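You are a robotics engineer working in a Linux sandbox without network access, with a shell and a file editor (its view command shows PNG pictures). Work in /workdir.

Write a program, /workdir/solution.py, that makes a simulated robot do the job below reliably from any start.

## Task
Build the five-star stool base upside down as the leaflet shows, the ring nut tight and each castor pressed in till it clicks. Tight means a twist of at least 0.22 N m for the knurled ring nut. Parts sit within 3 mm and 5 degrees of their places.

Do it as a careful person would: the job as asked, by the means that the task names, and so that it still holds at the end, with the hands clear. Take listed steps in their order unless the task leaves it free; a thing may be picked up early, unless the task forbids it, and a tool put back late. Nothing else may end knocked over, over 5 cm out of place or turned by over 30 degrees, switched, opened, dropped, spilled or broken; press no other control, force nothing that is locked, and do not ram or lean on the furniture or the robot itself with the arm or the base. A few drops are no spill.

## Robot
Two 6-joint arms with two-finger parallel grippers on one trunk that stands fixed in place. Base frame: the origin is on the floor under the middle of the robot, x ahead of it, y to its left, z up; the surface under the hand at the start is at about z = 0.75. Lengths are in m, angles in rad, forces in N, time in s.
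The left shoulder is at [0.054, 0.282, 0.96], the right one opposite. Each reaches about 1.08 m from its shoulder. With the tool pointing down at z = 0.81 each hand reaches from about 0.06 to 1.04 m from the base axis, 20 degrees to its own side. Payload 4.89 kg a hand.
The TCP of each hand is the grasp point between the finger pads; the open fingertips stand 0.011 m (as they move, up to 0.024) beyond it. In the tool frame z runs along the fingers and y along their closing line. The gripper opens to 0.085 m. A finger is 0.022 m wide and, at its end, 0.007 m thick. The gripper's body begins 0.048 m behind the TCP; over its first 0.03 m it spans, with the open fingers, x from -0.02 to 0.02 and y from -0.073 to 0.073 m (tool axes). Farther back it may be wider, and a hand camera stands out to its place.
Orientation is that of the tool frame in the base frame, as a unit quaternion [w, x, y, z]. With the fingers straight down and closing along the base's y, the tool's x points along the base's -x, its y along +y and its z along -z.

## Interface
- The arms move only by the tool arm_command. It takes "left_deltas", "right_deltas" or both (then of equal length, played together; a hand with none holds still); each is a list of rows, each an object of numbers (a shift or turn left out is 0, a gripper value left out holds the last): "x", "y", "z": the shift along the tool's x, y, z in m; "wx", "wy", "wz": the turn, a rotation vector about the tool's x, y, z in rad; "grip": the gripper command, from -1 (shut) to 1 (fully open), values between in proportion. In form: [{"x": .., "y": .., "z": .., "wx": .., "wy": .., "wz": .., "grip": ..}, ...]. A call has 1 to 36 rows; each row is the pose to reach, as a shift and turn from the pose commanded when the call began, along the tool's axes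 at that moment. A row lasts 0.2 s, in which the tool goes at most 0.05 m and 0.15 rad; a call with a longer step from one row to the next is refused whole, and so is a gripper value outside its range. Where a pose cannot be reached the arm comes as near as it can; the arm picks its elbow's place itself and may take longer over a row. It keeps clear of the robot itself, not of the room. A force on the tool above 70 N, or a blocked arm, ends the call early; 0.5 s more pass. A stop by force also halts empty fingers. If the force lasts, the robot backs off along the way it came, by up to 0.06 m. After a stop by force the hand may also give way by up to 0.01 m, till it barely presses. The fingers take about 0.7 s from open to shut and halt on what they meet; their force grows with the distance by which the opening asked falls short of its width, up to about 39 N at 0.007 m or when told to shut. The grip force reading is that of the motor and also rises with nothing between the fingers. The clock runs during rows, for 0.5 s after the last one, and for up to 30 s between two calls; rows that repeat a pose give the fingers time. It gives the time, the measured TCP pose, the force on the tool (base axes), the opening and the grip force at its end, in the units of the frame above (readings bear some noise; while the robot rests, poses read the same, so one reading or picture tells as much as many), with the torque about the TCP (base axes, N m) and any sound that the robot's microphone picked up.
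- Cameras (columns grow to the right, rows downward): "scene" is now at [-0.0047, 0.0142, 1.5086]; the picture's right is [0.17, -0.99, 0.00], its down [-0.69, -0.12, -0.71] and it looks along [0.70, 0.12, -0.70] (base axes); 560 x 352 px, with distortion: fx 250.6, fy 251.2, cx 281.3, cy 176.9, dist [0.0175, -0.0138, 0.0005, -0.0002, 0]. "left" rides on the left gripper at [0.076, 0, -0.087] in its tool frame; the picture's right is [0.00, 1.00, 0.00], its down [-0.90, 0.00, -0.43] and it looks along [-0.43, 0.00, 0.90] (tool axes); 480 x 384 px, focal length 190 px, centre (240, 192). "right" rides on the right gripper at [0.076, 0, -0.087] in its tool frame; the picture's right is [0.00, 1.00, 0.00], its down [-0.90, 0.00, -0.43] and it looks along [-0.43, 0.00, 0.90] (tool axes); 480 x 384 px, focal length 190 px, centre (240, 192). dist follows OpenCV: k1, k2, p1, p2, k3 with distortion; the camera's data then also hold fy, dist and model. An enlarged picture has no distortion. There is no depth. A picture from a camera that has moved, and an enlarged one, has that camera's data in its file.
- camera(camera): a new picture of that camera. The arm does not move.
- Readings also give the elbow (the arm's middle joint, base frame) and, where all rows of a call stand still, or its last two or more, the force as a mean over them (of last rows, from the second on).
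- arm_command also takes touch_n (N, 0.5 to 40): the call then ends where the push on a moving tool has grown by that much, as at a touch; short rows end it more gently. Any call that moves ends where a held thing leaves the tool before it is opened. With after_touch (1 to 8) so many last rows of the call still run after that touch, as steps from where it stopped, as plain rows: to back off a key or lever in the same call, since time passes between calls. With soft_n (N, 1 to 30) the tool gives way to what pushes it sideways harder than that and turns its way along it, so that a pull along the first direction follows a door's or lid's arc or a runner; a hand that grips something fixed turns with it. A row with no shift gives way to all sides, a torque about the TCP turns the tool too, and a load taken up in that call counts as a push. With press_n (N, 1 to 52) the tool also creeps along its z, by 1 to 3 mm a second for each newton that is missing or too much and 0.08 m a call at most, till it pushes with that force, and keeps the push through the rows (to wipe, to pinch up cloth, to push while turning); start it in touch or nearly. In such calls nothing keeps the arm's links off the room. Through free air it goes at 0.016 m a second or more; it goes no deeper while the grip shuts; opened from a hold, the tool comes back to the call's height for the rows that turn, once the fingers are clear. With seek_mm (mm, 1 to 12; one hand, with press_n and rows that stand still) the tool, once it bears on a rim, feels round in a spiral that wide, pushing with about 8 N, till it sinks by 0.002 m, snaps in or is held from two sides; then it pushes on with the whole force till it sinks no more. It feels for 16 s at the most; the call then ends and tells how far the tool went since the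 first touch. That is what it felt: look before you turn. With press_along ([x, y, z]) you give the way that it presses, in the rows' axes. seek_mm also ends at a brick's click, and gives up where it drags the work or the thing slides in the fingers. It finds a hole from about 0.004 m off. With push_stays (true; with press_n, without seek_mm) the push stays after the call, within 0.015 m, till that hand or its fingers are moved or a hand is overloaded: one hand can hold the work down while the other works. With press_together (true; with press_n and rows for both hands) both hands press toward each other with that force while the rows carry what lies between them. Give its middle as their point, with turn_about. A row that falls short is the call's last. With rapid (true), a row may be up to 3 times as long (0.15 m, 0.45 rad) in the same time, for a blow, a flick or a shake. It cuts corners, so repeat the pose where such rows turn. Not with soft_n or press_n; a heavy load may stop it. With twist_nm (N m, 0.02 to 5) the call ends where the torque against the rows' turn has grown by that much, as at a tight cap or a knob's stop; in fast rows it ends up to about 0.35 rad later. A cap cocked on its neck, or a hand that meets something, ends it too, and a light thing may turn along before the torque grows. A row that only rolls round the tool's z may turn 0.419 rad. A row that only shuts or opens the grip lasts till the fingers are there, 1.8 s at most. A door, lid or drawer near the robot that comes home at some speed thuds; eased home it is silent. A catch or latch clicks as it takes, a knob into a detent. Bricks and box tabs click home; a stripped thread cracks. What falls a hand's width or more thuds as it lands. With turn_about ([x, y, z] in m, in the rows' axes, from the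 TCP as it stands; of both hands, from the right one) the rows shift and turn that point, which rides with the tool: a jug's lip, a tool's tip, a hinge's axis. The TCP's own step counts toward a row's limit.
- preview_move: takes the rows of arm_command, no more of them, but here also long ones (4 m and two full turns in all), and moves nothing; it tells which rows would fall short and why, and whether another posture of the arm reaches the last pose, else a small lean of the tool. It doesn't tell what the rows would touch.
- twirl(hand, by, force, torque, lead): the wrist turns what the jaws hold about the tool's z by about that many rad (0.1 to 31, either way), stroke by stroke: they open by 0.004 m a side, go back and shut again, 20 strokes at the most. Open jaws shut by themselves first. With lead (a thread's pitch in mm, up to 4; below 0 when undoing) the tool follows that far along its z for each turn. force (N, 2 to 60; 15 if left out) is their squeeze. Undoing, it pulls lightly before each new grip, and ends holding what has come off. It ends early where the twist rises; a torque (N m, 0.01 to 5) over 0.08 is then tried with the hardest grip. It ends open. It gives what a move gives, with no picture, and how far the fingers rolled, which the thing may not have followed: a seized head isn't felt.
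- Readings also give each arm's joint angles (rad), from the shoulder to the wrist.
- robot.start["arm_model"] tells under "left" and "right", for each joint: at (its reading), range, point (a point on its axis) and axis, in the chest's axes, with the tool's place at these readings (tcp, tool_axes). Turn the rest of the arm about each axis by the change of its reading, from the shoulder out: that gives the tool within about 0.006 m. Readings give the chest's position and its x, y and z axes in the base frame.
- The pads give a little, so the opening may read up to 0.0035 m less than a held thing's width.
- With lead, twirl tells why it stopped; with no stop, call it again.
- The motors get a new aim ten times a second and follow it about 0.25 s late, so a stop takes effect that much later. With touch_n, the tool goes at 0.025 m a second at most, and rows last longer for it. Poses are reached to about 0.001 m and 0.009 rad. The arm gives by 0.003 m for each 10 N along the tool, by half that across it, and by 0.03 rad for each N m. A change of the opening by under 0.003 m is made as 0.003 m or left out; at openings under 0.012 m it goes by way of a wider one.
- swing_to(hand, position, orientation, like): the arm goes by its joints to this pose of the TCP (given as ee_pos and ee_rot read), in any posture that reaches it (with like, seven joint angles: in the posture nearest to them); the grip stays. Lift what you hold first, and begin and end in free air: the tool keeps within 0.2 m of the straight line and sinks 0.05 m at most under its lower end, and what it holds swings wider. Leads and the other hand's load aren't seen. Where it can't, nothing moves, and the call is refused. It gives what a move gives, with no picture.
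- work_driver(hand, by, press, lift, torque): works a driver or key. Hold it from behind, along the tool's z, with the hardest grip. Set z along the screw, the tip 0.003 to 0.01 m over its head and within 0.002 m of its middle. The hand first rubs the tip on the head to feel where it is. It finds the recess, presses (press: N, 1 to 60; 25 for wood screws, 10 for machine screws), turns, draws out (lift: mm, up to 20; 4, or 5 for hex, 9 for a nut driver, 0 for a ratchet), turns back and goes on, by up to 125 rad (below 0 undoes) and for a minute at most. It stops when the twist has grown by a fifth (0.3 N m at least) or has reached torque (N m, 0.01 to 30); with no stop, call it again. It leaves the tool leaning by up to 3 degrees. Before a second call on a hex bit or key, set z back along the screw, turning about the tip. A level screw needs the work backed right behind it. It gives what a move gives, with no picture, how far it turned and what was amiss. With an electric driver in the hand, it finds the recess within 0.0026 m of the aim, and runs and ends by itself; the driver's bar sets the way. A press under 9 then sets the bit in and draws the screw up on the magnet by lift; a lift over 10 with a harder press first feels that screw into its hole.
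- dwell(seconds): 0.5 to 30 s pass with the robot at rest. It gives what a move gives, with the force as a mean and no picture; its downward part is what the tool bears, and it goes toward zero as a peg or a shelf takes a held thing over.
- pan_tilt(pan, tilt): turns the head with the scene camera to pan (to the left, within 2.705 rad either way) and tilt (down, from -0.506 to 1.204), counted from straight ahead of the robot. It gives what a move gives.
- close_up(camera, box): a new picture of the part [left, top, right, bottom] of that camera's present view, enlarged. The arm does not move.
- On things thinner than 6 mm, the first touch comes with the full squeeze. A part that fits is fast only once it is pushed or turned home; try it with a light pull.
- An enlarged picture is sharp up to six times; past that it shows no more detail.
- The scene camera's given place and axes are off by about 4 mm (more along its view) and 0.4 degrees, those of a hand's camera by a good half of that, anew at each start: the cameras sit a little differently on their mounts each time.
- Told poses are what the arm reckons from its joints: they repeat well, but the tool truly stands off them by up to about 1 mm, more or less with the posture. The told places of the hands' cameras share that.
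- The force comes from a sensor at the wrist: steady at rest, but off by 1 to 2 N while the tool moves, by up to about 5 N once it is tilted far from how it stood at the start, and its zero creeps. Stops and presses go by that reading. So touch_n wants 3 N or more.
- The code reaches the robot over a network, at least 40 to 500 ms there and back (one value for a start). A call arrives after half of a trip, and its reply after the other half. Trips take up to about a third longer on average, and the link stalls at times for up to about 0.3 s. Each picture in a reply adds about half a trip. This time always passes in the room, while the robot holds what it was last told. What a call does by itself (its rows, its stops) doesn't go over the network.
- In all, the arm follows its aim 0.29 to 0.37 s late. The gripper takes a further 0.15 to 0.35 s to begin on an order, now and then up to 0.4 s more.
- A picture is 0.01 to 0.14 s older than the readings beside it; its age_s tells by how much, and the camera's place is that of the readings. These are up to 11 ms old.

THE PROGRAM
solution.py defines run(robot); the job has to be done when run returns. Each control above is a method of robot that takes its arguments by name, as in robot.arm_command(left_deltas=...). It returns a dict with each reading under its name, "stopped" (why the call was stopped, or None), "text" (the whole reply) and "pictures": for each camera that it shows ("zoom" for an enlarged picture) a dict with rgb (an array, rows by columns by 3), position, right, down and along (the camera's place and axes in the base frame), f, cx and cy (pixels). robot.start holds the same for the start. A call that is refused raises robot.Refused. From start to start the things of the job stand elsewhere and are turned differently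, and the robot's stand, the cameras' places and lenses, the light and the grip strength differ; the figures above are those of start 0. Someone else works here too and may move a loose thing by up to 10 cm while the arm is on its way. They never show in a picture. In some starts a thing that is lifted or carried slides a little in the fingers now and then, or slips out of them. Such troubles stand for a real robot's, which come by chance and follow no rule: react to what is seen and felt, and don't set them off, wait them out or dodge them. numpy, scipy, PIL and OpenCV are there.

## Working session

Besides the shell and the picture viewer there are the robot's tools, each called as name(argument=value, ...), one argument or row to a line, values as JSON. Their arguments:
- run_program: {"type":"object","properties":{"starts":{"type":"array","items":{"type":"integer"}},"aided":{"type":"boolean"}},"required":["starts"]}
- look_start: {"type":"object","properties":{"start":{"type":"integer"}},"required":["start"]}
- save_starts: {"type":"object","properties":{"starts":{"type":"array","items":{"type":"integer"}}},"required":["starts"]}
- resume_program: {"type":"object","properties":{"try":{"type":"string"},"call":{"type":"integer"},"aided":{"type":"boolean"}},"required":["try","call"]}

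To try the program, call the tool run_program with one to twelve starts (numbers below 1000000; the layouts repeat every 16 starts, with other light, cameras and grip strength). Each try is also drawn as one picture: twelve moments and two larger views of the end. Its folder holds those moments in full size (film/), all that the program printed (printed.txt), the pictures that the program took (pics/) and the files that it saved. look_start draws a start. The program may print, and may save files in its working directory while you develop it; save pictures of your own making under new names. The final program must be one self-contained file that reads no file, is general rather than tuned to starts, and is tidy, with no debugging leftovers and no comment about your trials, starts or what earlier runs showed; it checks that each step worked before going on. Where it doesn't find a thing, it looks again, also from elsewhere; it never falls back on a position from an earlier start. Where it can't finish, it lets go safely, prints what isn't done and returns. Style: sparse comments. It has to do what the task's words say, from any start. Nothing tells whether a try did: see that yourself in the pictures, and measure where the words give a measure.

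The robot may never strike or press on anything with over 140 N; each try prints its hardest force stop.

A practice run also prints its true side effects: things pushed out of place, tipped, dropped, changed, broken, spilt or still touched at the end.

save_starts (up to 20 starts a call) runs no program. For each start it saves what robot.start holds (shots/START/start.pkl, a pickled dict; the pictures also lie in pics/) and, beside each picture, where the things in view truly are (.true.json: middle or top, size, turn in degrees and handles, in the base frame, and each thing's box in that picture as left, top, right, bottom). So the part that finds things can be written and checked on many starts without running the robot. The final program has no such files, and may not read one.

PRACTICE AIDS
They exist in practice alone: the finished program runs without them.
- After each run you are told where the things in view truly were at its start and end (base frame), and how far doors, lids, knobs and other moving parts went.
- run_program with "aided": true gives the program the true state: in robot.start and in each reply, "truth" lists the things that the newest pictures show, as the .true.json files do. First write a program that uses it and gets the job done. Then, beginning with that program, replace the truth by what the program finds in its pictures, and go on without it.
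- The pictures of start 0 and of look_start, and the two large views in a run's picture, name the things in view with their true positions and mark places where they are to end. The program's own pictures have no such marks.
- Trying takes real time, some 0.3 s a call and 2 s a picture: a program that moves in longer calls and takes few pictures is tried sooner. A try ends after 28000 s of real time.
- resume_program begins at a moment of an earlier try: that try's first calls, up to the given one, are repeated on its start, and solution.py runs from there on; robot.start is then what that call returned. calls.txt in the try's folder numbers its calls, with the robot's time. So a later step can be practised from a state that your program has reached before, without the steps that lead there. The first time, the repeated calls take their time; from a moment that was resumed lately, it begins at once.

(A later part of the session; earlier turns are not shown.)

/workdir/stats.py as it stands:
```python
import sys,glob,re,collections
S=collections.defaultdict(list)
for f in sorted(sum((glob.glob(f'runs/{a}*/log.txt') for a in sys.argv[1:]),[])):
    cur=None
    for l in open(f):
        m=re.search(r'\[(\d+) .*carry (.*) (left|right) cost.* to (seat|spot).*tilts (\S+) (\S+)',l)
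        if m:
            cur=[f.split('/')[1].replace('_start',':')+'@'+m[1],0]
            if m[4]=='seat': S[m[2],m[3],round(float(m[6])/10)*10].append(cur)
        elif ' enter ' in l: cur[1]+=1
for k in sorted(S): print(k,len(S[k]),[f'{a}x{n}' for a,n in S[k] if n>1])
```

View /workdir/runs/036_start92/film.png

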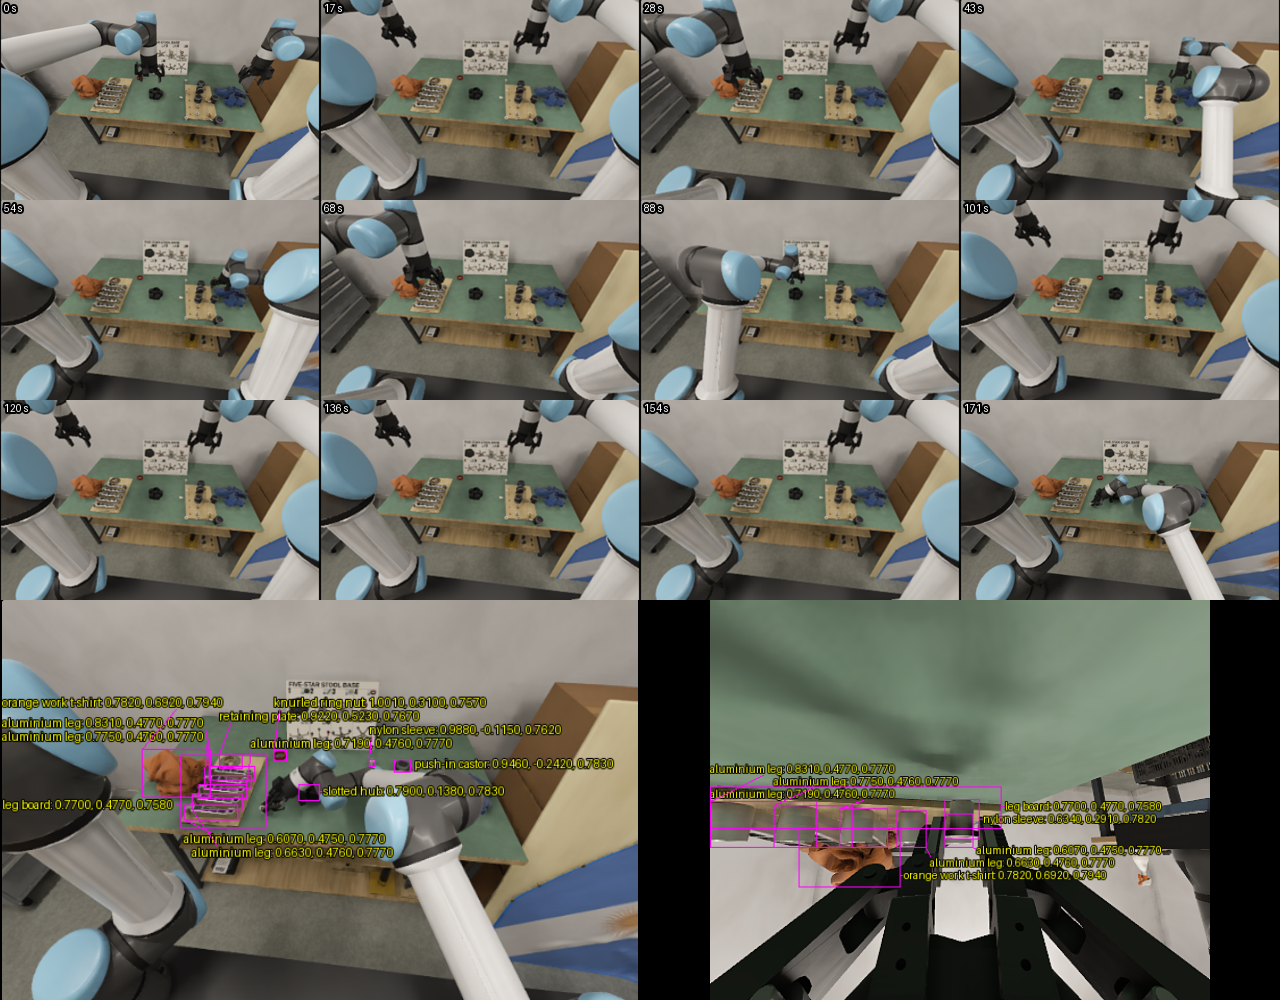

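run_program(
  starts=[83,84,85,86,87,88,89,90,91,92,93,94],
)

```text
start 83: the program ran to its end; ended at 1188 s after 560 calls; force stops 0; side effects: none; picture: runs/037_start83/film.png
truly, at the start (base frame, m): slotted hub middle [0.78, 0.237, 0.783], turned -13.0 degrees; aluminium leg middle [0.607, 0.574, 0.777], turned -90.0 degrees; nylon sleeve middle [0.683, -0.083, 0.772], turned 76.0 degrees; aluminium leg middle [0.663, 0.574, 0.777], turned -90.0 degrees; nylon sleeve middle [0.755, -0.104, 0.771], turned 113.0 degrees; aluminium leg middle [0.719, 0.574, 0.777], turned -90.0 degrees; nylon sleeve middle [0.683, -0.129, 0.771], turned -125.0 degrees; aluminium leg middle [0.775, 0.574, 0.777], turned -90.0 degrees; nylon sleeve middle [0.797, -0.049, 0.771], turned -14.0 degrees; aluminium leg middle [0.831, 0.574, 0.777], turned -90.0 degrees; nylon sleeve middle [0.918, -0.07, 0.771], turned 61.0 degrees; retaining plate middle [0.922, 0.62, 0.767], turned -90.0 degrees; push-in castor middle [0.599, -0.202, 0.783], turned 0.0 degrees; push-in castor middle [0.618, -0.112, 0.783], turned 12.0 degrees; push-in castor middle [0.702, -0.189, 0.783], turned 85.0 degrees; push-in castor middle [0.847, -0.108, 0.783], turned 69.0 degrees
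truly, at the end (base frame, m): slotted hub middle [0.729, 0.233, 0.783], turned 15.0 degrees; aluminium leg middle [0.77, 0.342, 0.768], turned 71.0 degrees; nylon sleeve middle [0.925, 0.225, 0.776], turned 89.0 degrees; aluminium leg middle [0.636, 0.303, 0.768], turned 143.0 degrees; nylon sleeve middle [0.794, 0.413, 0.776], turned 149.0 degrees; aluminium leg middle [0.764, 0.115, 0.768], turned -73.0 degrees; aluminium leg middle [0.849, 0.226, 0.768], turned -1.0 degrees; nylon sleeve middle [0.575, 0.348, 0.776], turned 21.0 degrees; aluminium leg middle [0.631, 0.162, 0.768], turned -145.0 degrees; nylon sleeve middle [0.786, 0.043, 0.776], turned 65.0 degrees; retaining plate middle [0.73, 0.229, 0.794], turned -123.0 degrees; push-in castor middle [0.791, 0.028, 0.81], turned -72.0 degrees; push-in castor middle [0.557, 0.11, 0.81], turned -144.0 degrees; push-in castor middle [0.799, 0.428, 0.81], turned 71.0 degrees; push-in castor middle [0.563, 0.358, 0.81], turned 143.0 degrees; push-in castor middle [0.941, 0.227, 0.81], turned 7.0 degrees
The base is built.

start 84: the program ran to its end; ended at 1248 s after 584 calls; force stops 0; side effects: none; picture: runs/037_start84/film.png
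truly, at the start (base frame, m): slotted hub middle [0.722, 0.17, 0.783], turned 45.0 degrees; aluminium leg middle [0.631, 0.547, 0.777], turned -87.0 degrees; nylon sleeve middle [0.647, -0.109, 0.771], turned -91.0 degrees; aluminium leg middle [0.687, 0.55, 0.777], turned -87.0 degrees; nylon sleeve middle [0.736, -0.064, 0.771], turned -96.0 degrees; aluminium leg middle [0.743, 0.553, 0.777], turned -87.0 degrees; nylon sleeve middle [0.728, 0.01, 0.759], turned -175.0 degrees; aluminium leg middle [0.799, 0.557, 0.777], turned -87.0 degrees; nylon sleeve middle [0.976, -0.074, 0.762], turned 18.0 degrees; aluminium leg middle [0.855, 0.56, 0.777], turned -87.0 degrees; nylon sleeve middle [0.841, -0.027, 0.771], turned 49.0 degrees; retaining plate middle [0.943, 0.611, 0.767], turned -87.0 degrees; push-in castor middle [0.595, -0.209, 0.783], turned -14.0 degrees; push-in castor middle [0.713, -0.13, 0.785], turned 36.0 degrees; push-in castor middle [0.795, -0.203, 0.783], turned -1.0 degrees; push-in castor middle [0.866, -0.117, 0.785], turned 175.0 degrees
truly, at the end (base frame, m): slotted hub middle [0.726, 0.219, 0.783], turned 14.0 degrees; aluminium leg middle [0.758, 0.1, 0.768], turned -74.0 degrees; nylon sleeve middle [0.922, 0.206, 0.776], turned -64.0 degrees; aluminium leg middle [0.634, 0.29, 0.768], turned 141.0 degrees; nylon sleeve middle [0.795, 0.398, 0.776], turned -49.0 degrees; aluminium leg middle [0.769, 0.327, 0.768], turned 70.0 degrees; nylon sleeve middle [0.565, 0.107, 0.776], turned 138.0 degrees; aluminium leg middle [0.846, 0.209, 0.768], turned -3.0 degrees; nylon sleeve middle [0.78, 0.027, 0.776], turned 13.0 degrees; aluminium leg middle [0.627, 0.149, 0.768], turned -146.0 degrees; nylon sleeve middle [0.575, 0.338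, 0.776], turned 71.0 degrees; retaining plate middle [0.726, 0.215, 0.794], turned -119.0 degrees; push-in castor middle [0.784, 0.012, 0.81], turned -74.0 degrees; push-in castor middle [0.552, 0.098, 0.81], turned -146.0 degrees; push-in castor middle [0.937, 0.205, 0.81], turned -2.0 degrees; push-in castor middle [0.8, 0.413, 0.81], turned 73.0 degrees
The base is built.

start 85: the program ran to its end; ended at 1120 s after 553 calls; force stops 0; side effects: none; picture: runs/037_start85/film.png
truly, at the start (base frame, m): slotted hub middle [0.797, 0.175, 0.783], turned -60.0 degrees; aluminium leg middle [0.62, 0.446, 0.777], turned -88.0 degrees; nylon sleeve middle [0.762, -0.221, 0.771], turned -83.0 degrees; aluminium leg middle [0.676, 0.448, 0.777], turned -88.0 degrees; nylon sleeve middle [0.71, -0.11, 0.771], turned 2.0 degrees; aluminium leg middle [0.732, 0.451, 0.777], turned -88.0 degrees; nylon sleeve middle [0.746, -0.137, 0.771], turned -90.0 degrees; aluminium leg middle [0.788, 0.453, 0.777], turned -88.0 degrees; nylon sleeve middle [0.842, 0.013, 0.762], turned -88.0 degrees; aluminium leg middle [0.844, 0.456, 0.777], turned -88.0 degrees; nylon sleeve middle [0.848, -0.116, 0.771], turned -81.0 degrees; retaining plate middle [0.933, 0.505, 0.767], turned -88.0 degrees; push-in castor middle [0.654, -0.222, 0.783], turned -131.0 degrees; push-in castor middle [0.595, -0.185, 0.783], turned -41.0 degrees; push-in castor middle [0.661, -0.349, 0.777], turned -130.0 degrees; push-in castor middle [0.82, -0.213, 0.803], turned -90.0 degrees
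truly, at the end (base frame, m): slotted hub middle [0.72, 0.122, 0.783], turned -57.0 degrees; aluminium leg middle [0.75, 0.005, 0.768], turned -73.0 degrees; aluminium leg middle [0.836, 0.116, 0.768], turned -2.0 degrees; nylon sleeve middle [0.783, 0.303, 0.776], turned 29.0 degrees; aluminium leg middle [0.618, 0.053, 0.768], turned -146.0 degrees; nylon sleeve middle [0.912, 0.114, 0.776], turned -77.0 degrees; aluminium leg middle [0.623, 0.193, 0.768], turned 143.0 degrees; nylon sleeve middle [0.563, 0.239, 0.776], turned -81.0 degrees; aluminium leg middle [0.758, 0.232, 0.768], turned 70.0 degrees; nylon sleeve middle [0.773, -0.067, 0.776], turned -76.0 degrees; retaining plate middle [0.717, 0.121, 0.794], turned -121.0 degrees; push-in castor middle [0.55, 0.248, 0.81], turned 143.0 degrees; push-in castor middle [0.788, 0.318, 0.81], turned 72.0 degrees; push-in castor middle [0.928, 0.114, 0.81], turned 0.0 degrees; push-in castor middle [0.777, -0.082, 0.81], turned -73.0 degrees; push-in castor middle [0.542, 0.002, 0.81], turned -146.0 degrees
Trying again: a castor slipped out of the fingers.
The base is built.

start 86: the program ran to its end; ended at 1079 s after 543 calls; force stops 0; side effects: none; picture: runs/037_start86/film.png
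truly, at the start (base frame, m): slotted hub middle [0.774, 0.265, 0.783], turned 127.0 degrees; aluminium leg middle [0.627, 0.544, 0.777], turned -86.0 degrees; nylon sleeve middle [0.629, -0.051, 0.771], turned -111.0 degrees; aluminium leg middle [0.683, 0.548, 0.777], turned -86.0 degrees; nylon sleeve middle [0.594, -0.137, 0.771], turned -3.0 degrees; aluminium leg middle [0.739, 0.552, 0.777], turned -86.0 degrees; nylon sleeve middle [0.758, -0.118, 0.771], turned 51.0 degrees; aluminium leg middle [0.795, 0.556, 0.777], turned -86.0 degrees; nylon sleeve middle [0.983, -0.009, 0.762], turned 146.0 degrees; aluminium leg middle [0.851, 0.559, 0.777], turned -86.0 degrees; nylon sleeve middle [0.951, -0.109, 0.759], turned -151.0 degrees; retaining plate middle [0.938, 0.611, 0.767], turned -86.0 degrees; push-in castor middle [0.607, -0.198, 0.803], turned -86.0 degrees; push-in castor middle [0.672, -0.121, 0.803], turned -86.0 degrees; push-in castor middle [0.738, -0.199, 0.783], turned 33.0 degrees; push-in castor middle [0.812, -0.111, 0.803], turned -86.0 degrees
truly, at the end (base frame, m): slotted hub middle [0.719, 0.221, 0.783], turned 88.0 degrees; aluminium leg middle [0.757, 0.107, 0.768], turned -73.0 degrees; nylon sleeve middle [0.79, 0.404, 0.776], turned -71.0 degrees; aluminium leg middle [0.629, 0.295, 0.768], turned 142.0 degrees; aluminium leg middle [0.764, 0.333, 0.768], turned 70.0 degrees; nylon sleeve middle [0.57, 0.341, 0.776], turned 82.0 degrees; aluminium leg middle [0.843, 0.217, 0.768], turned -2.0 degrees; nylon sleeve middle [0.561, 0.112, 0.776], turned 110.0 degrees; aluminium leg middle [0.624, 0.155, 0.768], turned -146.0 degrees; nylon sleeve middle [0.779, 0.034, 0.776], turned -172.0 degrees; retaining plate middle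 [0.724, 0.221, 0.794], turned -104.0 degrees; push-in castor middle [0.557, 0.351, 0.81], turned 142.0 degrees; push-in castor middle [0.795, 0.419, 0.81], turned 70.0 degrees; push-in castor middle [0.934, 0.217, 0.81], turned 6.0 degrees; push-in castor middle [0.782, 0.019, 0.81], turned -75.0 degrees; push-in castor middle [0.548, 0.103, 0.81], turned -145.0 degrees
The base is built.

start 87: the program ran to its end; ended at 1294 s after 577 calls; force stops 0; side effects: none; picture: runs/037_start87/film.png
truly, at the start (base frame, m): slotted hub middle [0.837, 0.177, 0.783], turned 84.0 degrees; aluminium leg middle [0.607, 0.524, 0.777], turned -90.0 degrees; nylon sleeve middle [0.618, -0.113, 0.771], turned 58.0 degrees; aluminium leg middle [0.663, 0.524, 0.777], turned -90.0 degrees; nylon sleeve middle [0.552, -0.094, 0.759], turned -95.0 degrees; aluminium leg middle [0.719, 0.524, 0.777], turned -90.0 degrees; nylon sleeve middle [0.652, -0.049, 0.762], turned -91.0 degrees; aluminium leg middle [0.775, 0.524, 0.777], turned -90.0 degrees; nylon sleeve middle [0.798, -0.088, 0.771], turned -45.0 degrees; aluminium leg middle [0.831, 0.524, 0.777], turned -90.0 degrees; nylon sleeve middle [0.894, -0.141, 0.771], turned 5.0 degrees; retaining plate middle [0.922, 0.57, 0.767], turned -90.0 degrees; push-in castor middle [0.654, -0.202, 0.783], turned -27.0 degrees; push-in castor middle [0.741, -0.162, 0.783], turned -15.0 degrees; push-in castor middle [0.794, -0.24, 0.783], turned 7.0 degrees; push-in castor middle [0.968, -0.177, 0.774], turned 125.0 degrees
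truly, at the end (base frame, m): slotted hub middle [0.726, 0.181, 0.783], turned 87.0 degrees; aluminium leg middle [0.637, 0.255, 0.768], turned 142.0 degrees; aluminium leg middle [0.771, 0.293, 0.768], turned 70.0 degrees; aluminium leg middle [0.763, 0.066, 0.768], turned -73.0 degrees; nylon sleeve middle [0.577, 0.301, 0.776], turned -56.0 degrees; aluminium leg middle [0.849, 0.176, 0.768], turned -2.0 degrees; nylon sleeve middle [0.925, 0.174, 0.776], turned -31.0 degrees; aluminium leg middle [0.631, 0.113, 0.768], turned -145.0 degrees; nylon sleeve middle [0.785, -0.007, 0.776], turned 23.0 degrees; retaining plate middle [0.729, 0.179, 0.794], turned -123.0 degrees; push-in castor middle [0.941, 0.173, 0.81], turned -2.0 degrees; push-in castor middle [0.556, 0.061, 0.81], turned -146.0 degrees; push-in castor middle [0.801, 0.379, 0.81], turned 71.0 degrees; push-in castor middle [0.565, 0.311, 0.81], turned 143.0 degrees; push-in castor middle [0.789, -0.022, 0.81], turned -74.0 degrees; knurled ring nut middle [0.73, 0.18, 0.809], turned -75.0 degrees
The base is built.

start 88: the program ran to its end; ended at 1053 s after 530 calls; force stops 0; side effects: none; picture: runs/037_start88/film.png
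truly, at the start (base frame, m): slotted hub middle [0.76, 0.262, 0.783], turned 96.0 degrees; aluminium leg middle [0.632, 0.628, 0.777], turned -90.0 degrees; nylon sleeve middle [0.554, 0.023, 0.76], turned -105.0 degrees; aluminium leg middle [0.688, 0.628, 0.777], turned -90.0 degrees; nylon sleeve middle [0.649, 0.052, 0.762], turned 20.0 degrees; aluminium leg middle [0.744, 0.628, 0.777], turned -90.0 degrees; nylon sleeve middle [0.722, 0.0, 0.771], turned -82.0 degrees; aluminium leg middle [0.8, 0.629, 0.777], turned -90.0 degrees; nylon sleeve middle [0.85, 0.099, 0.762], turned -14.0 degrees; aluminium leg middle [0.856, 0.629, 0.777], turned -90.0 degrees; nylon sleeve middle [0.89, 0.03, 0.771], turned 171.0 degrees; retaining plate middle [1.011, 0.683, 0.765], turned 100.0 degrees; push-in castor middle [0.549, -0.072, 0.778], turned -11.0 degrees; push-in castor middle [0.639, -0.043, 0.783], turned 8.0 degrees; push-in castor middle [0.723, -0.139, 0.783], turned 25.0 degrees; push-in castor middle [0.819, -0.063, 0.803], turned -90.0 degrees
truly, at the end (base frame, m): slotted hub middle [0.726, 0.284, 0.783], turned 87.0 degrees; aluminium leg middle [0.764, 0.169, 0.768], turned -72.0 degrees; nylon sleeve middle [0.787, 0.097, 0.776], turned -93.0 degrees; aluminium leg middle [0.635, 0.356, 0.768], turned 143.0 degrees; nylon sleeve middle [0.925, 0.278, 0.776], turned 30.0 degrees; aluminium leg middle [0.77, 0.395, 0.768], turned 71.0 degrees; nylon sleeve middle [0.574, 0.401, 0.776], turned -33.0 degrees; aluminium leg middle [0.849, 0.28, 0.768], turned -1.0 degrees; nylon sleeve middle [0.795, 0.467, 0.776], turned 10.0 degrees; aluminium leg middle [0.631, 0.217, 0.768], turned -145.0 degrees; nylon sleeve middle [0.569, 0.174, 0.776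], turned -172.0 degrees; retaining plate middle [0.731, 0.285, 0.794], turned 59.0 degrees; push-in castor middle [0.94, 0.278, 0.81], turned -1.0 degrees; push-in castor middle [0.792, 0.082, 0.81], turned -73.0 degrees; push-in castor middle [0.556, 0.165, 0.81], turned -144.0 degrees; push-in castor middle [0.8, 0.482, 0.81], turned 71.0 degrees
The base is built.

start 89: the program ran to its end; ended at 1102 s after 524 calls; force stops 0; side effects: none; picture: runs/037_start89/film.png
truly, at the start (base frame, m): slotted hub middle [0.759, 0.28, 0.783], turned -71.0 degrees; aluminium leg middle [0.599, 0.576, 0.777], turned -91.0 degrees; nylon sleeve middle [0.568, -0.227, 0.762], turned 180.0 degrees; aluminium leg middle [0.655, 0.574, 0.777], turned -91.0 degrees; nylon sleeve middle [0.764, -0.092, 0.771], turned 123.0 degrees; aluminium leg middle [0.711, 0.573, 0.777], turned -91.0 degrees; nylon sleeve middle [0.707, -0.024, 0.771], turned -139.0 degrees; aluminium leg middle [0.767, 0.572, 0.777], turned -91.0 degrees; nylon sleeve middle [0.794, 0.103, 0.762], turned -21.0 degrees; aluminium leg middle [0.823, 0.57, 0.777], turned -91.0 degrees; nylon sleeve middle [0.821, -0.017, 0.771], turned 165.0 degrees; retaining plate middle [0.979, 0.609, 0.765], turned -75.0 degrees; push-in castor middle [0.636, -0.188, 0.783], turned 55.0 degrees; push-in castor middle [0.712, -0.127, 0.783], turned -57.0 degrees; push-in castor middle [0.809, -0.202, 0.783], turned -67.0 degrees; push-in castor middle [0.82, -0.113, 0.803], turned -90.0 degrees
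truly, at the end (base frame, m): slotted hub middle [0.746, 0.249, 0.783], turned -77.0 degrees; aluminium leg middle [0.627, 0.22, 0.768], turned -166.0 degrees; nylon sleeve middle [0.922, 0.174, 0.776], turned -172.0 degrees; aluminium leg middle [0.681, 0.35, 0.768], turned 122.0 degrees; nylon sleeve middle [0.553, 0.202, 0.776], turned 135.0 degrees; aluminium leg middle [0.82, 0.338, 0.768], turned 49.0 degrees; nylon sleeve middle [0.87, 0.395, 0.776], turned -106.0 degrees; aluminium leg middle [0.852, 0.202, 0.768], turned -22.0 degrees; nylon sleeve middle [0.641, 0.414, 0.776], turned 9.0 degrees; aluminium leg middle [0.734, 0.129, 0.768], turned -94.0 degrees; nylon sleeve middle [0.729, 0.054, 0.776], turned 162.0 degrees; retaining plate middle [0.742, 0.247, 0.794], turned -101.0 degrees; push-in castor middle [0.538, 0.198, 0.81], turned -166.0 degrees; push-in castor middle [0.632, 0.427, 0.81], turned 122.0 degrees; push-in castor middle [0.879, 0.407, 0.81], turned 52.0 degrees; push-in castor middle [0.728, 0.038, 0.81], turned -94.0 degrees
The base is built.

start 90: the program ran to its end; ended at 1083 s after 531 calls; force stops 0; side effects: none; picture: runs/037_start90/film.png
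truly, at the start (base frame, m): slotted hub middle [0.744, 0.226, 0.783], turned -132.0 degrees; aluminium leg middle [0.61, 0.553, 0.777], turned -88.0 degrees; nylon sleeve middle [0.587, -0.039, 0.771], turned 32.0 degrees; aluminium leg middle [0.666, 0.554, 0.777], turned -88.0 degrees; nylon sleeve middle [0.684, -0.01, 0.771], turned -143.0 degrees; aluminium leg middle [0.722, 0.556, 0.777], turned -88.0 degrees; nylon sleeve middle [0.728, -0.112, 0.771], turned -81.0 degrees; aluminium leg middle [0.778, 0.557, 0.777], turned -88.0 degrees; nylon sleeve middle [0.838, 0.074, 0.762], turned 136.0 degrees; aluminium leg middle [0.834, 0.559, 0.777], turned -88.0 degrees; nylon sleeve middle [0.859, -0.068, 0.771], turned 54.0 degrees; retaining plate middle [0.924, 0.607, 0.767], turned -88.0 degrees; push-in castor middle [0.574, -0.241, 0.777], turned 131.0 degrees; push-in castor middle [0.618, -0.118, 0.783], turned 52.0 degrees; push-in castor middle [0.741, -0.199, 0.783], turned -7.0 degrees; push-in castor middle [1.001, -0.118, 0.774], turned 81.0 degrees
truly, at the end (base frame, m): slotted hub middle [0.733, 0.218, 0.783], turned -129.0 degrees; aluminium leg middle [0.635, 0.294, 0.768], turned 143.0 degrees; nylon sleeve middle [0.925, 0.216, 0.776], turned 59.0 degrees; aluminium leg middle [0.77, 0.333, 0.768], turned 71.0 degrees; nylon sleeve middle [0.569, 0.111, 0.776], turned -146.0 degrees; aluminium leg middle [0.762, 0.106, 0.768], turned -74.0 degrees; nylon sleeve middle [0.574, 0.339, 0.776], turned -37.0 degrees; aluminium leg middle [0.849, 0.218, 0.768], turned -1.0 degrees; nylon sleeve middle [0.795, 0.404, 0.776], turned 162.0 degrees; aluminium leg middle [0.631, 0.154, 0.768], turned -145.0 degrees; nylon sleeve middle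 [0.784, 0.033, 0.776], turned 52.0 degrees; retaining plate middle [0.73, 0.222, 0.794], turned -122.0 degrees; push-in castor middle [0.789, 0.019, 0.81], turned -72.0 degrees; push-in castor middle [0.556, 0.102, 0.81], turned -146.0 degrees; push-in castor middle [0.562, 0.349, 0.81], turned 143.0 degrees; push-in castor middle [0.941, 0.216, 0.81], turned -1.0 degrees
The base is built.

start 91: the program ran to its end; ended at 948 s after 503 calls; force stops 0; side effects: none; picture: runs/037_start91/film.png
truly, at the start (base frame, m): slotted hub middle [0.744, 0.207, 0.783], turned 170.0 degrees; aluminium leg middle [0.62, 0.579, 0.777], turned -91.0 degrees; nylon sleeve middle [0.585, -0.029, 0.771], turned 6.0 degrees; aluminium leg middle [0.676, 0.577, 0.777], turned -91.0 degrees; nylon sleeve middle [0.619, -0.145, 0.771], turned -136.0 degrees; aluminium leg middle [0.732, 0.576, 0.777], turned -91.0 degrees; nylon sleeve middle [0.736, -0.071, 0.771], turned 117.0 degrees; aluminium leg middle [0.788, 0.575, 0.777], turned -91.0 degrees; nylon sleeve middle [0.788, -0.054, 0.771], turned 113.0 degrees; aluminium leg middle [0.844, 0.573, 0.777], turned -91.0 degrees; nylon sleeve middle [0.952, 0.014, 0.762], turned -166.0 degrees; retaining plate middle [0.936, 0.616, 0.767], turned -91.0 degrees; push-in castor middle [0.603, -0.237, 0.781], turned 59.0 degrees; push-in castor middle [0.68, -0.113, 0.803], turned -90.0 degrees; push-in castor middle [0.68, -0.185, 0.783], turned 88.0 degrees; push-in castor middle [0.82, -0.113, 0.803], turned -90.0 degrees
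truly, at the end (base frame, m): slotted hub middle [0.734, 0.228, 0.783], turned 159.0 degrees; aluminium leg middle [0.768, 0.117, 0.768], turned -73.0 degrees; nylon sleeve middle [0.803, 0.414, 0.776], turned 42.0 degrees; aluminium leg middle [0.642, 0.305, 0.768], turned 142.0 degrees; nylon sleeve middle [0.931, 0.224, 0.776], turned -152.0 degrees; aluminium leg middle [0.777, 0.343, 0.768], turned 70.0 degrees; nylon sleeve middle [0.582, 0.352, 0.776], turned 158.0 degrees; aluminium leg middle [0.855, 0.227, 0.768], turned -2.0 degrees; nylon sleeve middle [0.575, 0.122, 0.776], turned 115.0 degrees; aluminium leg middle [0.637, 0.165, 0.768], turned -145.0 degrees; nylon sleeve middle [0.79, 0.045, 0.776], turned -163.0 degrees; retaining plate middle [0.736, 0.231, 0.794], turned -124.0 degrees; push-in castor middle [0.57, 0.361, 0.81], turned 142.0 degrees; push-in castor middle [0.807, 0.429, 0.81], turned 75.0 degrees; push-in castor middle [0.562, 0.113, 0.81], turned -145.0 degrees; push-in castor middle [0.794, 0.029, 0.81], turned -73.0 degrees
The base is built.

start 92: the program ran to its end; ended at 1159 s after 535 calls; force stops 0; side effects: none; picture: runs/037_start92/film.png
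truly, at the start (base frame, m): slotted hub middle [0.79, 0.138, 0.783], turned -25.0 degrees; aluminium leg middle [0.607, 0.475, 0.777], turned -90.0 degrees; nylon sleeve middle [0.607, -0.183, 0.771], turned -74.0 degrees; aluminium leg middle [0.663, 0.476, 0.777], turned -90.0 degrees; nylon sleeve middle [0.773, -0.072, 0.76], turned 157.0 degrees; aluminium leg middle [0.719, 0.476, 0.777], turned -90.0 degrees; nylon sleeve middle [0.567, -0.106, 0.762], turned -33.0 degrees; aluminium leg middle [0.775, 0.476, 0.777], turned -90.0 degrees; nylon sleeve middle [0.988, -0.115, 0.762], turned -104.0 degrees; aluminium leg middle [0.831, 0.477, 0.777], turned -90.0 degrees; nylon sleeve middle [0.836, -0.118, 0.771], turned 51.0 degrees; retaining plate middle [0.922, 0.523, 0.767], turned -90.0 degrees; push-in castor middle [0.565, -0.301, 0.782], turned -22.0 degrees; push-in castor middle [0.751, -0.213, 0.783], turned -169.0 degrees; push-in castor middle [0.754, -0.307, 0.783], turned 12.0 degrees; push-in castor middle [0.82, -0.213, 0.803], turned -90.0 degrees
truly, at the end (base frame, m): slotted hub middle [0.721, 0.133, 0.783], turned -57.0 degrees; aluminium leg middle [0.625, 0.204, 0.768], turned 142.0 degrees; aluminium leg middle [0.76, 0.242, 0.768], turned 70.0 degrees; nylon sleeve middle [0.786, 0.313, 0.776], turned 118.0 degrees; aluminium leg middle [0.751, 0.016, 0.768], turned -73.0 degrees; aluminium leg middle [0.837, 0.126, 0.768], turned -1.0 degrees; nylon sleeve middle [0.556, 0.022, 0.776], turned -82.0 degrees; aluminium leg middle [0.618, 0.065, 0.768], turned -146.0 degrees; nylon sleeve middle [0.774, -0.056, 0.776], turned 54.0 degrees; retaining plate middle [0.718, 0.13, 0.794], turned -123.0 degrees; push-in castor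 middle [0.552, 0.26, 0.81], turned 142.0 degrees; push-in castor middle [0.543, 0.013, 0.81], turned -145.0 degrees; push-in castor middle [0.791, 0.328, 0.81], turned 70.0 degrees; push-in castor middle [0.778, -0.072, 0.81], turned -74.0 degrees; push-in castor middle [0.929, 0.124, 0.81], turned 0.0 degrees; knurled ring nut middle [0.718, 0.13, 0.809], turned -130.0 degrees
The base is built.

start 93: the program ran to its end; ended at 1214 s after 545 calls; force stops 0; side effects: none; picture: runs/037_start93/film.png
truly, at the start (base frame, m): slotted hub middle [0.73, 0.259, 0.783], turned -146.0 degrees; aluminium leg middle [0.625, 0.561, 0.777], turned -90.0 degrees; nylon sleeve middle [0.552, -0.095, 0.76], turned 55.0 degrees; aluminium leg middle [0.681, 0.561, 0.777], turned -90.0 degrees; nylon sleeve middle [0.662, 0.012, 0.76], turned 148.0 degrees; aluminium leg middle [0.737, 0.562, 0.777], turned -90.0 degrees; nylon sleeve middle [0.615, -0.073, 0.771], turned 90.0 degrees; aluminium leg middle [0.793, 0.562, 0.777], turned -90.0 degrees; nylon sleeve middle [0.786, -0.045, 0.771], turned 60.0 degrees; aluminium leg middle [0.849, 0.562, 0.777], turned -90.0 degrees; nylon sleeve middle [0.944, 0.013, 0.762], turned -159.0 degrees; retaining plate middle [0.94, 0.608, 0.767], turned -90.0 degrees; push-in castor middle [0.562, -0.197, 0.78], turned 170.0 degrees; push-in castor middle [0.681, -0.14, 0.789], turned 71.0 degrees; push-in castor middle [0.664, -0.264, 0.774], turned 127.0 degrees; push-in castor middle [0.801, -0.151, 0.783], turned 159.0 degrees
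truly, at the end (base frame, m): slotted hub middle [0.74, 0.223, 0.783], turned -130.0 degrees; aluminium leg middle [0.768, 0.111, 0.768], turned -74.0 degrees; nylon sleeve middle [0.574, 0.12, 0.776], turned 56.0 degrees; aluminium leg middle [0.644, 0.301, 0.768], turned 142.0 degrees; nylon sleeve middle [0.789, 0.038, 0.776], turned 128.0 degrees; aluminium leg middle [0.779, 0.337, 0.768], turned 70.0 degrees; aluminium leg middle [0.856, 0.219, 0.768], turned -2.0 degrees; nylon sleeve middle [0.585, 0.348, 0.776], turned 97.0 degrees; aluminium leg middle [0.637, 0.161, 0.768], turned -147.0 degrees; nylon sleeve middle [0.932, 0.216, 0.776], turned -142.0 degrees; retaining plate middle [0.737, 0.226, 0.794], turned -124.0 degrees; push-in castor middle [0.948, 0.215, 0.81], turned -3.0 degrees; push-in castor middle [0.561, 0.111, 0.81], turned -147.0 degrees; push-in castor middle [0.573, 0.357, 0.81], turned 142.0 degrees; push-in castor middle [0.811, 0.423, 0.81], turned 70.0 degrees; push-in castor middle [0.793, 0.023, 0.81], turned -74.0 degrees
The base is built.

start 94: the program ran to its end; ended at 1000 s after 536 calls; force stops 0; side effects: none; picture: runs/037_start94/film.png
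truly, at the start (base frame, m): slotted hub middle [0.835, 0.383, 0.783], turned 99.0 degrees; aluminium leg middle [0.611, 0.681, 0.777], turned -91.0 degrees; nylon sleeve middle [0.777, 0.021, 0.771], turned 62.0 degrees; aluminium leg middle [0.667, 0.68, 0.777], turned -91.0 degrees; nylon sleeve middle [0.705, 0.035, 0.771], turned 23.0 degrees; aluminium leg middle [0.723, 0.679, 0.777], turned -91.0 degrees; nylon sleeve middle [0.763, 0.082, 0.771], turned 11.0 degrees; aluminium leg middle [0.779, 0.678, 0.777], turned -91.0 degrees; nylon sleeve middle [0.865, 0.193, 0.762], turned -33.0 degrees; aluminium leg middle [0.835, 0.677, 0.777], turned -91.0 degrees; nylon sleeve middle [0.821, 0.124, 0.762], turned 151.0 degrees; retaining plate middle [0.927, 0.721, 0.767], turned -91.0 degrees; push-in castor middle [0.614, -0.108, 0.783], turned 27.0 degrees; push-in castor middle [0.615, -0.017, 0.783], turned 30.0 degrees; push-in castor middle [0.75, -0.084, 0.803], turned -90.0 degrees; push-in castor middle [0.852, -0.025, 0.783], turned -81.0 degrees
truly, at the end (base frame, m): slotted hub middle [0.725, 0.331, 0.783], turned 88.0 degrees; aluminium leg middle [0.634, 0.403, 0.768], turned 144.0 degrees; nylon sleeve middle [0.925, 0.328, 0.776], turned 92.0 degrees; aluminium leg middle [0.768, 0.444, 0.768], turned 72.0 degrees; nylon sleeve middle [0.788, 0.145, 0.776], turned -9.0 degrees; aluminium leg middle [0.631, 0.263, 0.768], turned -145.0 degrees; nylon sleeve middle [0.569, 0.219, 0.776], turned 11.0 degrees; aluminium leg middle [0.849, 0.329, 0.768], turned 0.0 degrees; nylon sleeve middle [0.574, 0.448, 0.776], turned -6.0 degrees; aluminium leg middle [0.764, 0.217, 0.768], turned -72.0 degrees; nylon sleeve middle [0.791, 0.516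, 0.776], turned 176.0 degrees; retaining plate middle [0.73, 0.331, 0.794], turned -123.0 degrees; push-in castor middle [0.793, 0.13, 0.81], turned -71.0 degrees; push-in castor middle [0.561, 0.457, 0.81], turned 143.0 degrees; push-in castor middle [0.796, 0.531, 0.81], turned 72.0 degrees; push-in castor middle [0.94, 0.327, 0.81], turned -3.0 degrees
The base is built.
```

```bash
cd /workdir && python3 stats.py 037 | cut -c1-220 | tail -30; grep -n "def regrip" -A42 src/70_job.py; grep -n -E "carry castor|press|swivel|regrip|trail" runs/037_start83/log.txt | cut -c1-170 | tail -40
```

```text
('castor', 'left', 0) 5 []
('castor', 'left', 50) 25 []
('castor', 'right', 0) 6 []
('castor', 'right', 40) 2 []
('castor', 'right', 50) 23 ['037:84@480x4', '037:85@414x2']
('leg', 'left', 0) 60 []
('retaining plate', 'left', 0) 9 []
('retaining plate', 'left', 10) 1 []
('retaining plate', 'left', 20) 1 []
('retaining plate', 'left', 30) 1 []
('ring nut', 'left', 0) 5 []
('ring nut', 'left', 10) 5 []
('ring nut', 'left', 20) 2 []
('sleeve', 'left', 0) 41 ['037:88@297x2', '037:89@326x2']
('sleeve', 'left', 10) 8 []
('sleeve', 'left', 20) 2 []
('sleeve', 'right', 0) 6 []
('sleeve', 'right', 10) 1 []
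('sleeve', 'right', 20) 2 []
384:    def regrip(self, castor):
385-        """Takes a castor that stands loose in its sleeve from straight above, and presses it."""
386-        hand, sleeve = self.left, castor.seat.parent
387-        self.use(hand)
388-        castor.pose = (shift(apply(sleeve.pose, Z * 6)) @ turn(bend(castor.pose[:3, 2], Z)) @ attitude_of(castor.pose))
389-        grips = np.array(spins(180)) @ PRESS_GRIP.pose
390-        tools = castor.pose @ grips
391-        first, last = (np.abs(hand.posture(poses).roll) > 2.85 for poses in (tools, trailing(castor, tools)))
392-        grip = grips[np.argmin(4 * first + 2 * last + (0, 1))]
393-        self.travel(hand, lifted(castor.pose @ grip, 55), 70)
394-        expected = castor.pose
395-        require_seated(castor, self.inspect(hand, castor, LEVEL) and norm(castor.pose[:3, 3] - expected[:3, 3]) < 10)
396-        self.grasp(hand, castor, castor.pose @ grip, PRESS_GRIP.width, 70)
397-        hand.load, hand.hold = castor, inv(grip)
398-        self.press(hand, castor)
399-
400-    def press(self, hand, castor):
401-        """Swivels the held castor to trail outward, and presses it till it clicks."""
402-        tool = trailing(castor, hand.pose)
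403-        roll = hand.posture(tool[None]).roll[0]
404-        hand.move(*hand.route(tool @ turn(Z * (roll - np.clip(roll, -2.95, 2.95))))[3::3], twist_nm=0.3)
405-        log('  swivelled', castor.pose[:3, 3] - castor.seat.parent.pose[:3, 3], hand.force, hand.torque)  # DEV
406-        depth = castor.seat.parent.pose[2, 3] + castor.seat.place[2, 3]
407-        for force in 12, 20, 26, 32, 38, 44, 50:
408-            hand.move(*[hand.pose] * 6, press_n=force)
409-            log('  press', force, castor.pose[:3, 3] - castor.seat.parent.pose[:3, 3], hand.force)  # DEV
410-            castor.home = hand.clicked
411-            if castor.home or castor.pose[2, 3] < depth - 9:
412-                break
413-        self.release(hand, 66)
414-        castor.pose[2, 3] = depth
415-        require(castor.home, 'a castor did not click')
416-
417-    # the order of work
418-
419-    def let_go(self):
420-        """Lays down whatever a hand holds, and draws the hands off."""
421-        for hand in self.hands:
422-            if hand.load and hand.gap > 5 and not hand.load.seat:
423-                self.set_down(hand, hand.source)
424-            elif hand.load or hand.pose[2, 3] < 950:
425-                self.release(hand, hand.gap + 12)
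426-
275:[365 t694 c84] carry castor right cost 4.56 [ 599.99 -217.49  782.16] to seat [786.12  43.33 767.74] tilts 42.0 48.0
287:[387 t748 c88]   swivelled [-0.67  1.44  4.34] [-0.3 -0.4 -0.1] [ 0.02 -0.02 -0.01]
288:[388 t750 c88]   press 12 [-0.47  1.24  4.04] [-3.1  0.8 12.7]
290:[389 t752 c88]   press 20 [-1.08  1.42  3.14] [-6.   2.3 19.2]
295:[401 t796 c107] carry castor right cost 7.16 [ 659.54 -172.55  782.07] to spot [710.53  24.9  774.5 ] tilts 0.0 0.0
300:[413 t824 c111] carry castor right cost 4.61 [ 621.49 -126.73  782.45] to seat [568.   119.42 766.95] tilts 42.0 48.0
313:[435 t881 c116]   swivelled [-2.13  0.47  4.33] [-0.7 -1.  -0.3] [ 0.1   0.01 -0.01]
314:[436 t883 c116]   press 12 [-1.81  0.11  4.23] [-3.2 -0.3 11.4]
315:[437 t885 c116]   press 20 [-1.77  0.09  4.13] [-4.2 -1.2 18. ]
316:[438 t887 c116]   press 26 [-1.57 -0.01  4.03] [-6.  -0.8 25.1]
317:[439 t889 c116]   press 32 [-1.47 -0.01  3.93] [-7.2 -0.6 31.7]
319:[440 t891 c116]   press 38 [-1.61 -0.29  3.53] [-10.9  -0.6  37.4]
321:[445 t906 c118] carry castor left cost 6.87 [668.58  66.79 772.15] to seat [793.88 412.56 767.34] tilts 42.0 51.04
334:[465 t950 c124]   swivelled [ 1.92 -0.62  5.34] [ 0.  -0.3  2.9] [ 0.07  0.03 -0.04]
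335:[466 t952 c124]   press 12 [ 2.22 -0.42  5.24] [-1.9 -0.6 10.6]
336:[467 t954 c124]   press 20 [ 2.5  -0.27  5.04] [-2.3 -0.5 19.7]
338:[468 t956 c124]   press 26 [ 1.94 -0.29  4.04] [-5.7 -0.9 26.6]
340:[472 t968 c135] carry castor left cost 5.06 [ 863.02 -114.35  781.24] to spot [720.61 358.03 774.5 ] tilts 15.0 15.0
345:[485 t1003 c139] carry castor left cost 4.65 [670.5  387.31 772.23] to seat [574.54 347.99 767.31] tilts 42.0 48.0
358:[505 t1045 c145]   swivelled [ 1.16 -1.6   4.27] [-0.5 -0.5 -0.1] [ 0.05 -0.05  0.  ]
359:[506 t1047 c145]   press 12 [ 1.56 -1.8   4.07] [-2.7 -1.  11.9]
360:[507 t1049 c145]   press 20 [ 1.56 -2.    3.67] [-4.7 -0.8 19.4]
362:[508 t1051 c145]   press 26 [ 1.26 -2.1   2.87] [-6.1 -0.4 24.9]
364:[515 t1075 c154] carry castor right cost 5.91 [ 947.19 -164.73  782.14] to spot [684.21   9.7  774.5 ] tilts 15.0 15.0
369:[531 t1121 c158] carry castor left cost 4.66 [667.36  65.67 772.36] to seat [924.49 224.59 767.33] tilts 42.0 48.0
381:[551 t1165 c162]   swivelled [-0.68 -2.51  5.72] [-0.1  0.2  0. ] [-0.02  0.03 -0.01]
382:[552 t1167 c162]   press 12 [-0.35 -2.51  5.52] [-2.7  0.9 11.8]
383:[553 t1169 c162]   press 20 [-0.15 -2.41  5.42] [-4.3  0.9 19.9]
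385:[554 t1171 c162]   press 26 [-0.52 -2.    4.12] [-5.4  1.2 23.7]
```

```bash
cd /workdir && sed -n '/carry castor/,$p' runs/037_start91/log.txt | cut -c1-190 | head -90
```

```text
[347 t599 c82] carry castor left cost 0.24 [ 679.96 -113.94  817.33] to seat [802.38 414.33 767.21] tilts 3.52 0.0
[350 t605 c82]   grip 49.1 49 [-0.1  0.3  2.6]
[353 t610 c83]   see#137 castor 0.82 moved [-0.18 -0.2  -1.27] [ 0.39 -1.4   0.04] at [804.88 415.31 800.69] tilt 1.53
[353 t610 c84]   see#138 sleeve 0.85 moved [-0.02 -0.17  0.01] [ 0. -0. -0.] at [802.36 414.16 762.82] tilt 0.0
[353 t610 c84]   off [ 2.53  1.15 33.47] [ 1.41 -0.59  0.  ]
[356 t614 c84]   see#139 castor 0.83 moved [ 0.45 -0.09 -0.63] [ 0.11  0.18 -0.01] at [802.76 413.66 790.2 ] tilt 0.31
[356 t614 c85]   see#140 sleeve 0.74 moved [-0.23  0.14 -0.01] [-0. -0. -0.] at [802.13 414.3  762.8 ] tilt 0.0
[356 t614 c85]   off [ 0.63 -0.65 23.  ] [-0.27  0.15  0.  ]
[358 t617 c85]   enter [ 0.2   0.13 12.9 ] [-0.1  0.3 -0.2] -0.7
[359 t618 c85]   down [ 0.1   0.03 -1.4 ] [-0.3  0.7  1. ]
[360 t623 c85]   swivelled [-0.47  0.74  3.1 ] [-0.2  1.  -0.2] [-0.04 -0.02  0.01]
[361 t624 c85]   press 12 [-0.06  0.77  3.  ] [-2.7  2.4 10.3]
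[362 t626 c85]   press 20 [0.04 0.87 2.8 ] [-4.5  2.6 19.6]
[363 t628 c85]    EXTRA arm_command {'heard': 'snap'}
[363 t628 c85]   press 26 [-0.44  1.07  1.9 ] [-6.2  2.3 23.9]
[370 t647 c86]   see#141 castor 0.83 moved [ 0.46 -0.66 -1.92] [ 1.79 -0.22 -0.26] at [820.22 -96.98 759.91] tilt 1.8
[370 t647 c86] carry castor right cost 0.22 [ 820.04 -114.78  817.48] to seat [789.35  44.18 767.07] tilts 1.8 0.0
[373 t653 c86]   grip 48.8 49 [0.3 0.1 2.5]
[376 t656 c86]   see#142 castor 0.8 moved [ 0.35  0.21 -0.24] [1.13 0.21 0.42] at [788.7   45.45 801.91] tilt 1.15
[376 t656 c87]   see#143 sleeve 0.82 moved [-0.29 -0.15  0.02] [-0. -0.  0.] at [789.06  44.03 762.69] tilt 0.0
[376 t656 c87]   off [-0.37  1.42 34.82] [ 0.25  1.12 -0.  ]
[378 t658 c88]   see#144 castor 0.78 moved [-0.27 -0.05 -0.69] [ 0.37  0.3  -0.14] at [788.95  44.38 789.73] tilt 0.63
[378 t658 c88]   see#145 sleeve 0.8 moved [-0.47  0.22  0.  ] [0. 0. 0.] at [788.59  44.25 762.69] tilt 0.0
[378 t658 c88]   off [ 0.36  0.13 22.64] [-0.33  0.54  0.  ]
[380 t662 c88]   enter [ 0.55  0.05 13.23] [-0.1 -0.2 -0.3] -0.8
[381 t663 c88]    STOP arm_command stopped in row 1 (right hand): TOUCH
[381 t663 c88]   down [ 0.47 -0.27  0.13] [ 0.1 -0.2  0. ]
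[382 t664 c88]   swivelled [ 0.51 -0.17  4.53] [ 0.3 -0.2 -0.1] [0.04 0.05 0.  ]
[383 t666 c88]   press 12 [ 0.82 -0.35  4.33] [ 0.4 -0.8 11.8]
[384 t668 c88]   press 20 [ 1.28 -0.12  4.04] [-1.2 -1.9 18.8]
[385 t670 c88]    EXTRA arm_command {'heard': 'snap'}
[385 t670 c88]   press 26 [ 0.94 -0.68  3.03] [-3.8 -2.8 24.3]
[389 t678 c89]   see#146 castor 0.91 moved [-0.89  0.68 -0.74] [-0.    0.   -0.01] at [ 636.93 -198.55  782.23] tilt 90.0
[389 t678 c89] carry castor right cost 4.56 [ 695.58 -184.73  782.23] to seat [574.23 121.42 766.81] tilts 42.0 48.0
[392 t685 c89]   grip 57.7 58.03 [-0.9  0.3  2.7]
[395 t691 c91]   see#147 castor 0.86 moved [-0.09  0.3  -0.26] [-0.08  0.37  0.53] at [573.8  122.16 801.06] tilt 0.36
[395 t691 c92]   see#148 sleeve 0.79 moved [1.86 0.62 0.19] [-0.  0.  0.] at [576.09 122.04 762.59] tilt 0.0
[395 t691 c92]   off [-2.29  0.11 34.06] [ 0.35 -0.08  0.  ]
[399 t696 c93]   see#149 castor 0.84 moved [ 0.16  0.24 -0.23] [ 0.43 -0.07 -0.57] at [576.81 122.17 790.26] tilt 0.39
[399 t696 c94]   see#150 sleeve 0.78 moved [ 0.19  0.74 -0.08] [ 0. -0. -0.] at [576.28 122.78 762.51] tilt 0.0
[399 t696 c94]   off [ 0.53 -0.61 23.34] [-0.36 -0.14 -0.  ]
[401 t700 c94]   enter [-0.74  0.43 12.13] [ 3.5 -1.3 -1.3] -1.7
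[402 t702 c94]    STOP arm_command stopped in row 1 (right hand): TOUCH
[402 t702 c94]   down [-0.41  0.31  2.05] [ 3.3 -0.9  0.1]
[409 t720 c94]   see#151 castor 0.86 moved [-1.9  -0.45 -0.89] [ 0.   -0.    0.12] at [574.41 122.35 767.62] tilt 0.0
[412 t726 c94]   grip 48.8 49 [ 0.  -0.3  0.5]
[414 t735 c94]   swivelled [-2.64 -0.8   5.1 ] [0.1 0.  0.6] [0.02 0.06 0.01]
[415 t737 c94]   press 12 [-2.54 -1.    4.9 ] [-2.6  1.  11.9]
[416 t739 c94]   press 20 [-2.38 -1.07  4.9 ] [-4.   1.4 19.3]
[417 t741 c94]   press 26 [-2.18 -1.27  4.8 ] [-5.9  2.1 26.1]
[418 t743 c94]    EXTRA arm_command {'heard': 'snap'}
[418 t743 c94]   press 32 [-2.74 -1.09  3.9 ] [-9.7  2.3 31.7]
[425 t763 c96]   see#152 castor 0.9 moved [-1.01  0.81 -0.85] [-0.66  0.   -0.2 ] at [ 557.87 -228.96  780.77] tilt 96.04
[425 t763 c96] carry castor right cost 6.39 [ 616.06 -244.3   777.48] to seat [581.21 350.55 766.87] tilts 45.45 51.04
[428 t770 c96]   grip 55.4 55.17 [0.1 0.1 3.4]
[431 t777 c98]   see#153 castor 0.9 moved [ 0.62 -0.64 -0.65] [ 0.14  0.32 -0.39] at [581.07 350.75 800.53] tilt 0.31
[431 t777 c99]   see#154 sleeve 0.87 moved [ 2.65  0.32 -0.14] [-0. -0. -0.] at [583.86 350.86 762.33] tilt 0.0
[431 t777 c99]   off [-2.79 -0.12 33.8 ] [ 0.17 -0.25 -0.  ]
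[434 t781 c100]   see#155 castor 0.89 moved [-0.44 -0.04 -0.24] [ 0.13  0.09 -0.2 ] at [582.97 350.09 789.49] tilt 0.22
[434 t781 c101]   see#156 sleeve 0.69 moved [-0.97 -0.09  0.24] [0. 0. 0.] at [582.89 350.77 762.57] tilt 0.0
[434 t781 c101]   off [ 0.08 -0.68 22.51] [ 0.    0.22 -0.  ]
[436 t785 c101]   enter [ 0.12  0.61 12.98] [ 2.6 -0.4 -2.3] -2.9
[437 t787 c101]    STOP arm_command stopped in row 1 (right hand): TOUCH
[437 t787 c101]   down [0.14 0.78 1.99] [ 2.8 -0.1 -0.9]
[444 t806 c101]   see#157 castor 0.87 moved [-1.56  0.71 -0.9 ] [0.  0.  0.9] at [581.56 351.59 767.67] tilt 0.0
[447 t812 c101]   grip 49.1 49 [-0.1 -0.4  0.8]
[448 t813 c101]   swivelled [-1.63  1.51  4.84] [0.3 0.2 0.7] [-0.01  0.04  0.03]
[449 t815 c101]   press 12 [-1.27  1.49  4.64] [-0.4  0.1 12.3]
[450 t817 c101]   press 20 [-1.13  1.41  4.64] [-3.9  0.5 20.4]
[451 t819 c101]   press 26 [-1.07  1.39  4.54] [-2.9  0.6 25.1]
[452 t821 c101]    EXTRA arm_command {'heard': 'snap'}
[452 t821 c101]   press 32 [-1.63  1.51  3.44] [-6.9  0.1 30.5]
[459 t847 c108]   see#158 castor 0.91 moved [-0.37  0.22  0.51] [-0.22  0.22  0.06] at [ 919.3  -163.31  783.31] tilt 97.37
[459 t847 c112] carry castor right cost 7.38 [ 975.01 -141.49  776.05] to spot [892.45  49.44 774.5 ] tilts 22.64 30.0
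[462 t859 c113]   grip 57.7 58.03 [ 1.3 -0.9 -0.6]
[465 t863 c115]   see#159 castor 0.74 moved [-0.56  0.17 -0.2 ] [0.08 0.49 0.2 ] at [892.52  49.5  794.02] tilt 89.93
[465 t863 c115]   lay 0 [0.15 0.3  0.17]
[474 t888 c117]   see#160 castor 0.84 moved [-0.66 -2.49 -2.52] [0.   0.   0.35] at [892.16  46.96 771.98] tilt 90.0
[474 t888 c117] carry castor left cost 4.77 [891.37 107.22 771.98] to seat [930.41 224.69 767.03] tilts 42.0 48.0
[477 t894 c117]   grip 57.7 58.03 [ 0.4 -0.6  0. ]
[480 t900 c118]   see#161 castor 0.84 moved [-0.81 -0.82 -0.07] [ 0.94  0.24 -0.44] at [930.03 225.38 803.3 ] tilt 1.3
[480 t900 c119]   see#162 sleeve 0.85 moved [ 1.1   1.79 -0.04] [ 0. -0.  0.] at [931.51 226.48 762.59] tilt 0.0
[480 t900 c119]   off [-1.47 -1.1  36.3 ] [-1.04 -0.79 -0.  ]
[482 t903 c121]   see#163 castor 0.82 moved [ 0.19  0.1  -0.27] [-0.15  0.16 -0.16] at [931.65 226.22 789.54] tilt 0.13
[482 t903 c122]   see#164 sleeve 0.82 moved [-0.58 -0.7   0.1 ] [-0. -0.  0.] at [930.93 225.78 762.7 ] tilt 0.0
[482 t903 c122]   off [ 0.72  0.45 22.44] [-0.01 -0.13  0.  ]
[484 t908 c122]   enter [-0.05  0.17 13.52] [-0.2  1.6 -0.7] -0.3
[485 t910 c122]    STOP arm_command stopped in row 1 (left hand): TOUCH
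[485 t910 c122]   down [ 0.4  -0.34  1.75] [-0.5  1.5  1.4]
[489 t916 c122]   see#165 castor 0.85 moved [-0.91 -1.84 -1.48] [ 0.   -0.    0.46] at [930.08 224.05 767.22] tilt 0.0
```

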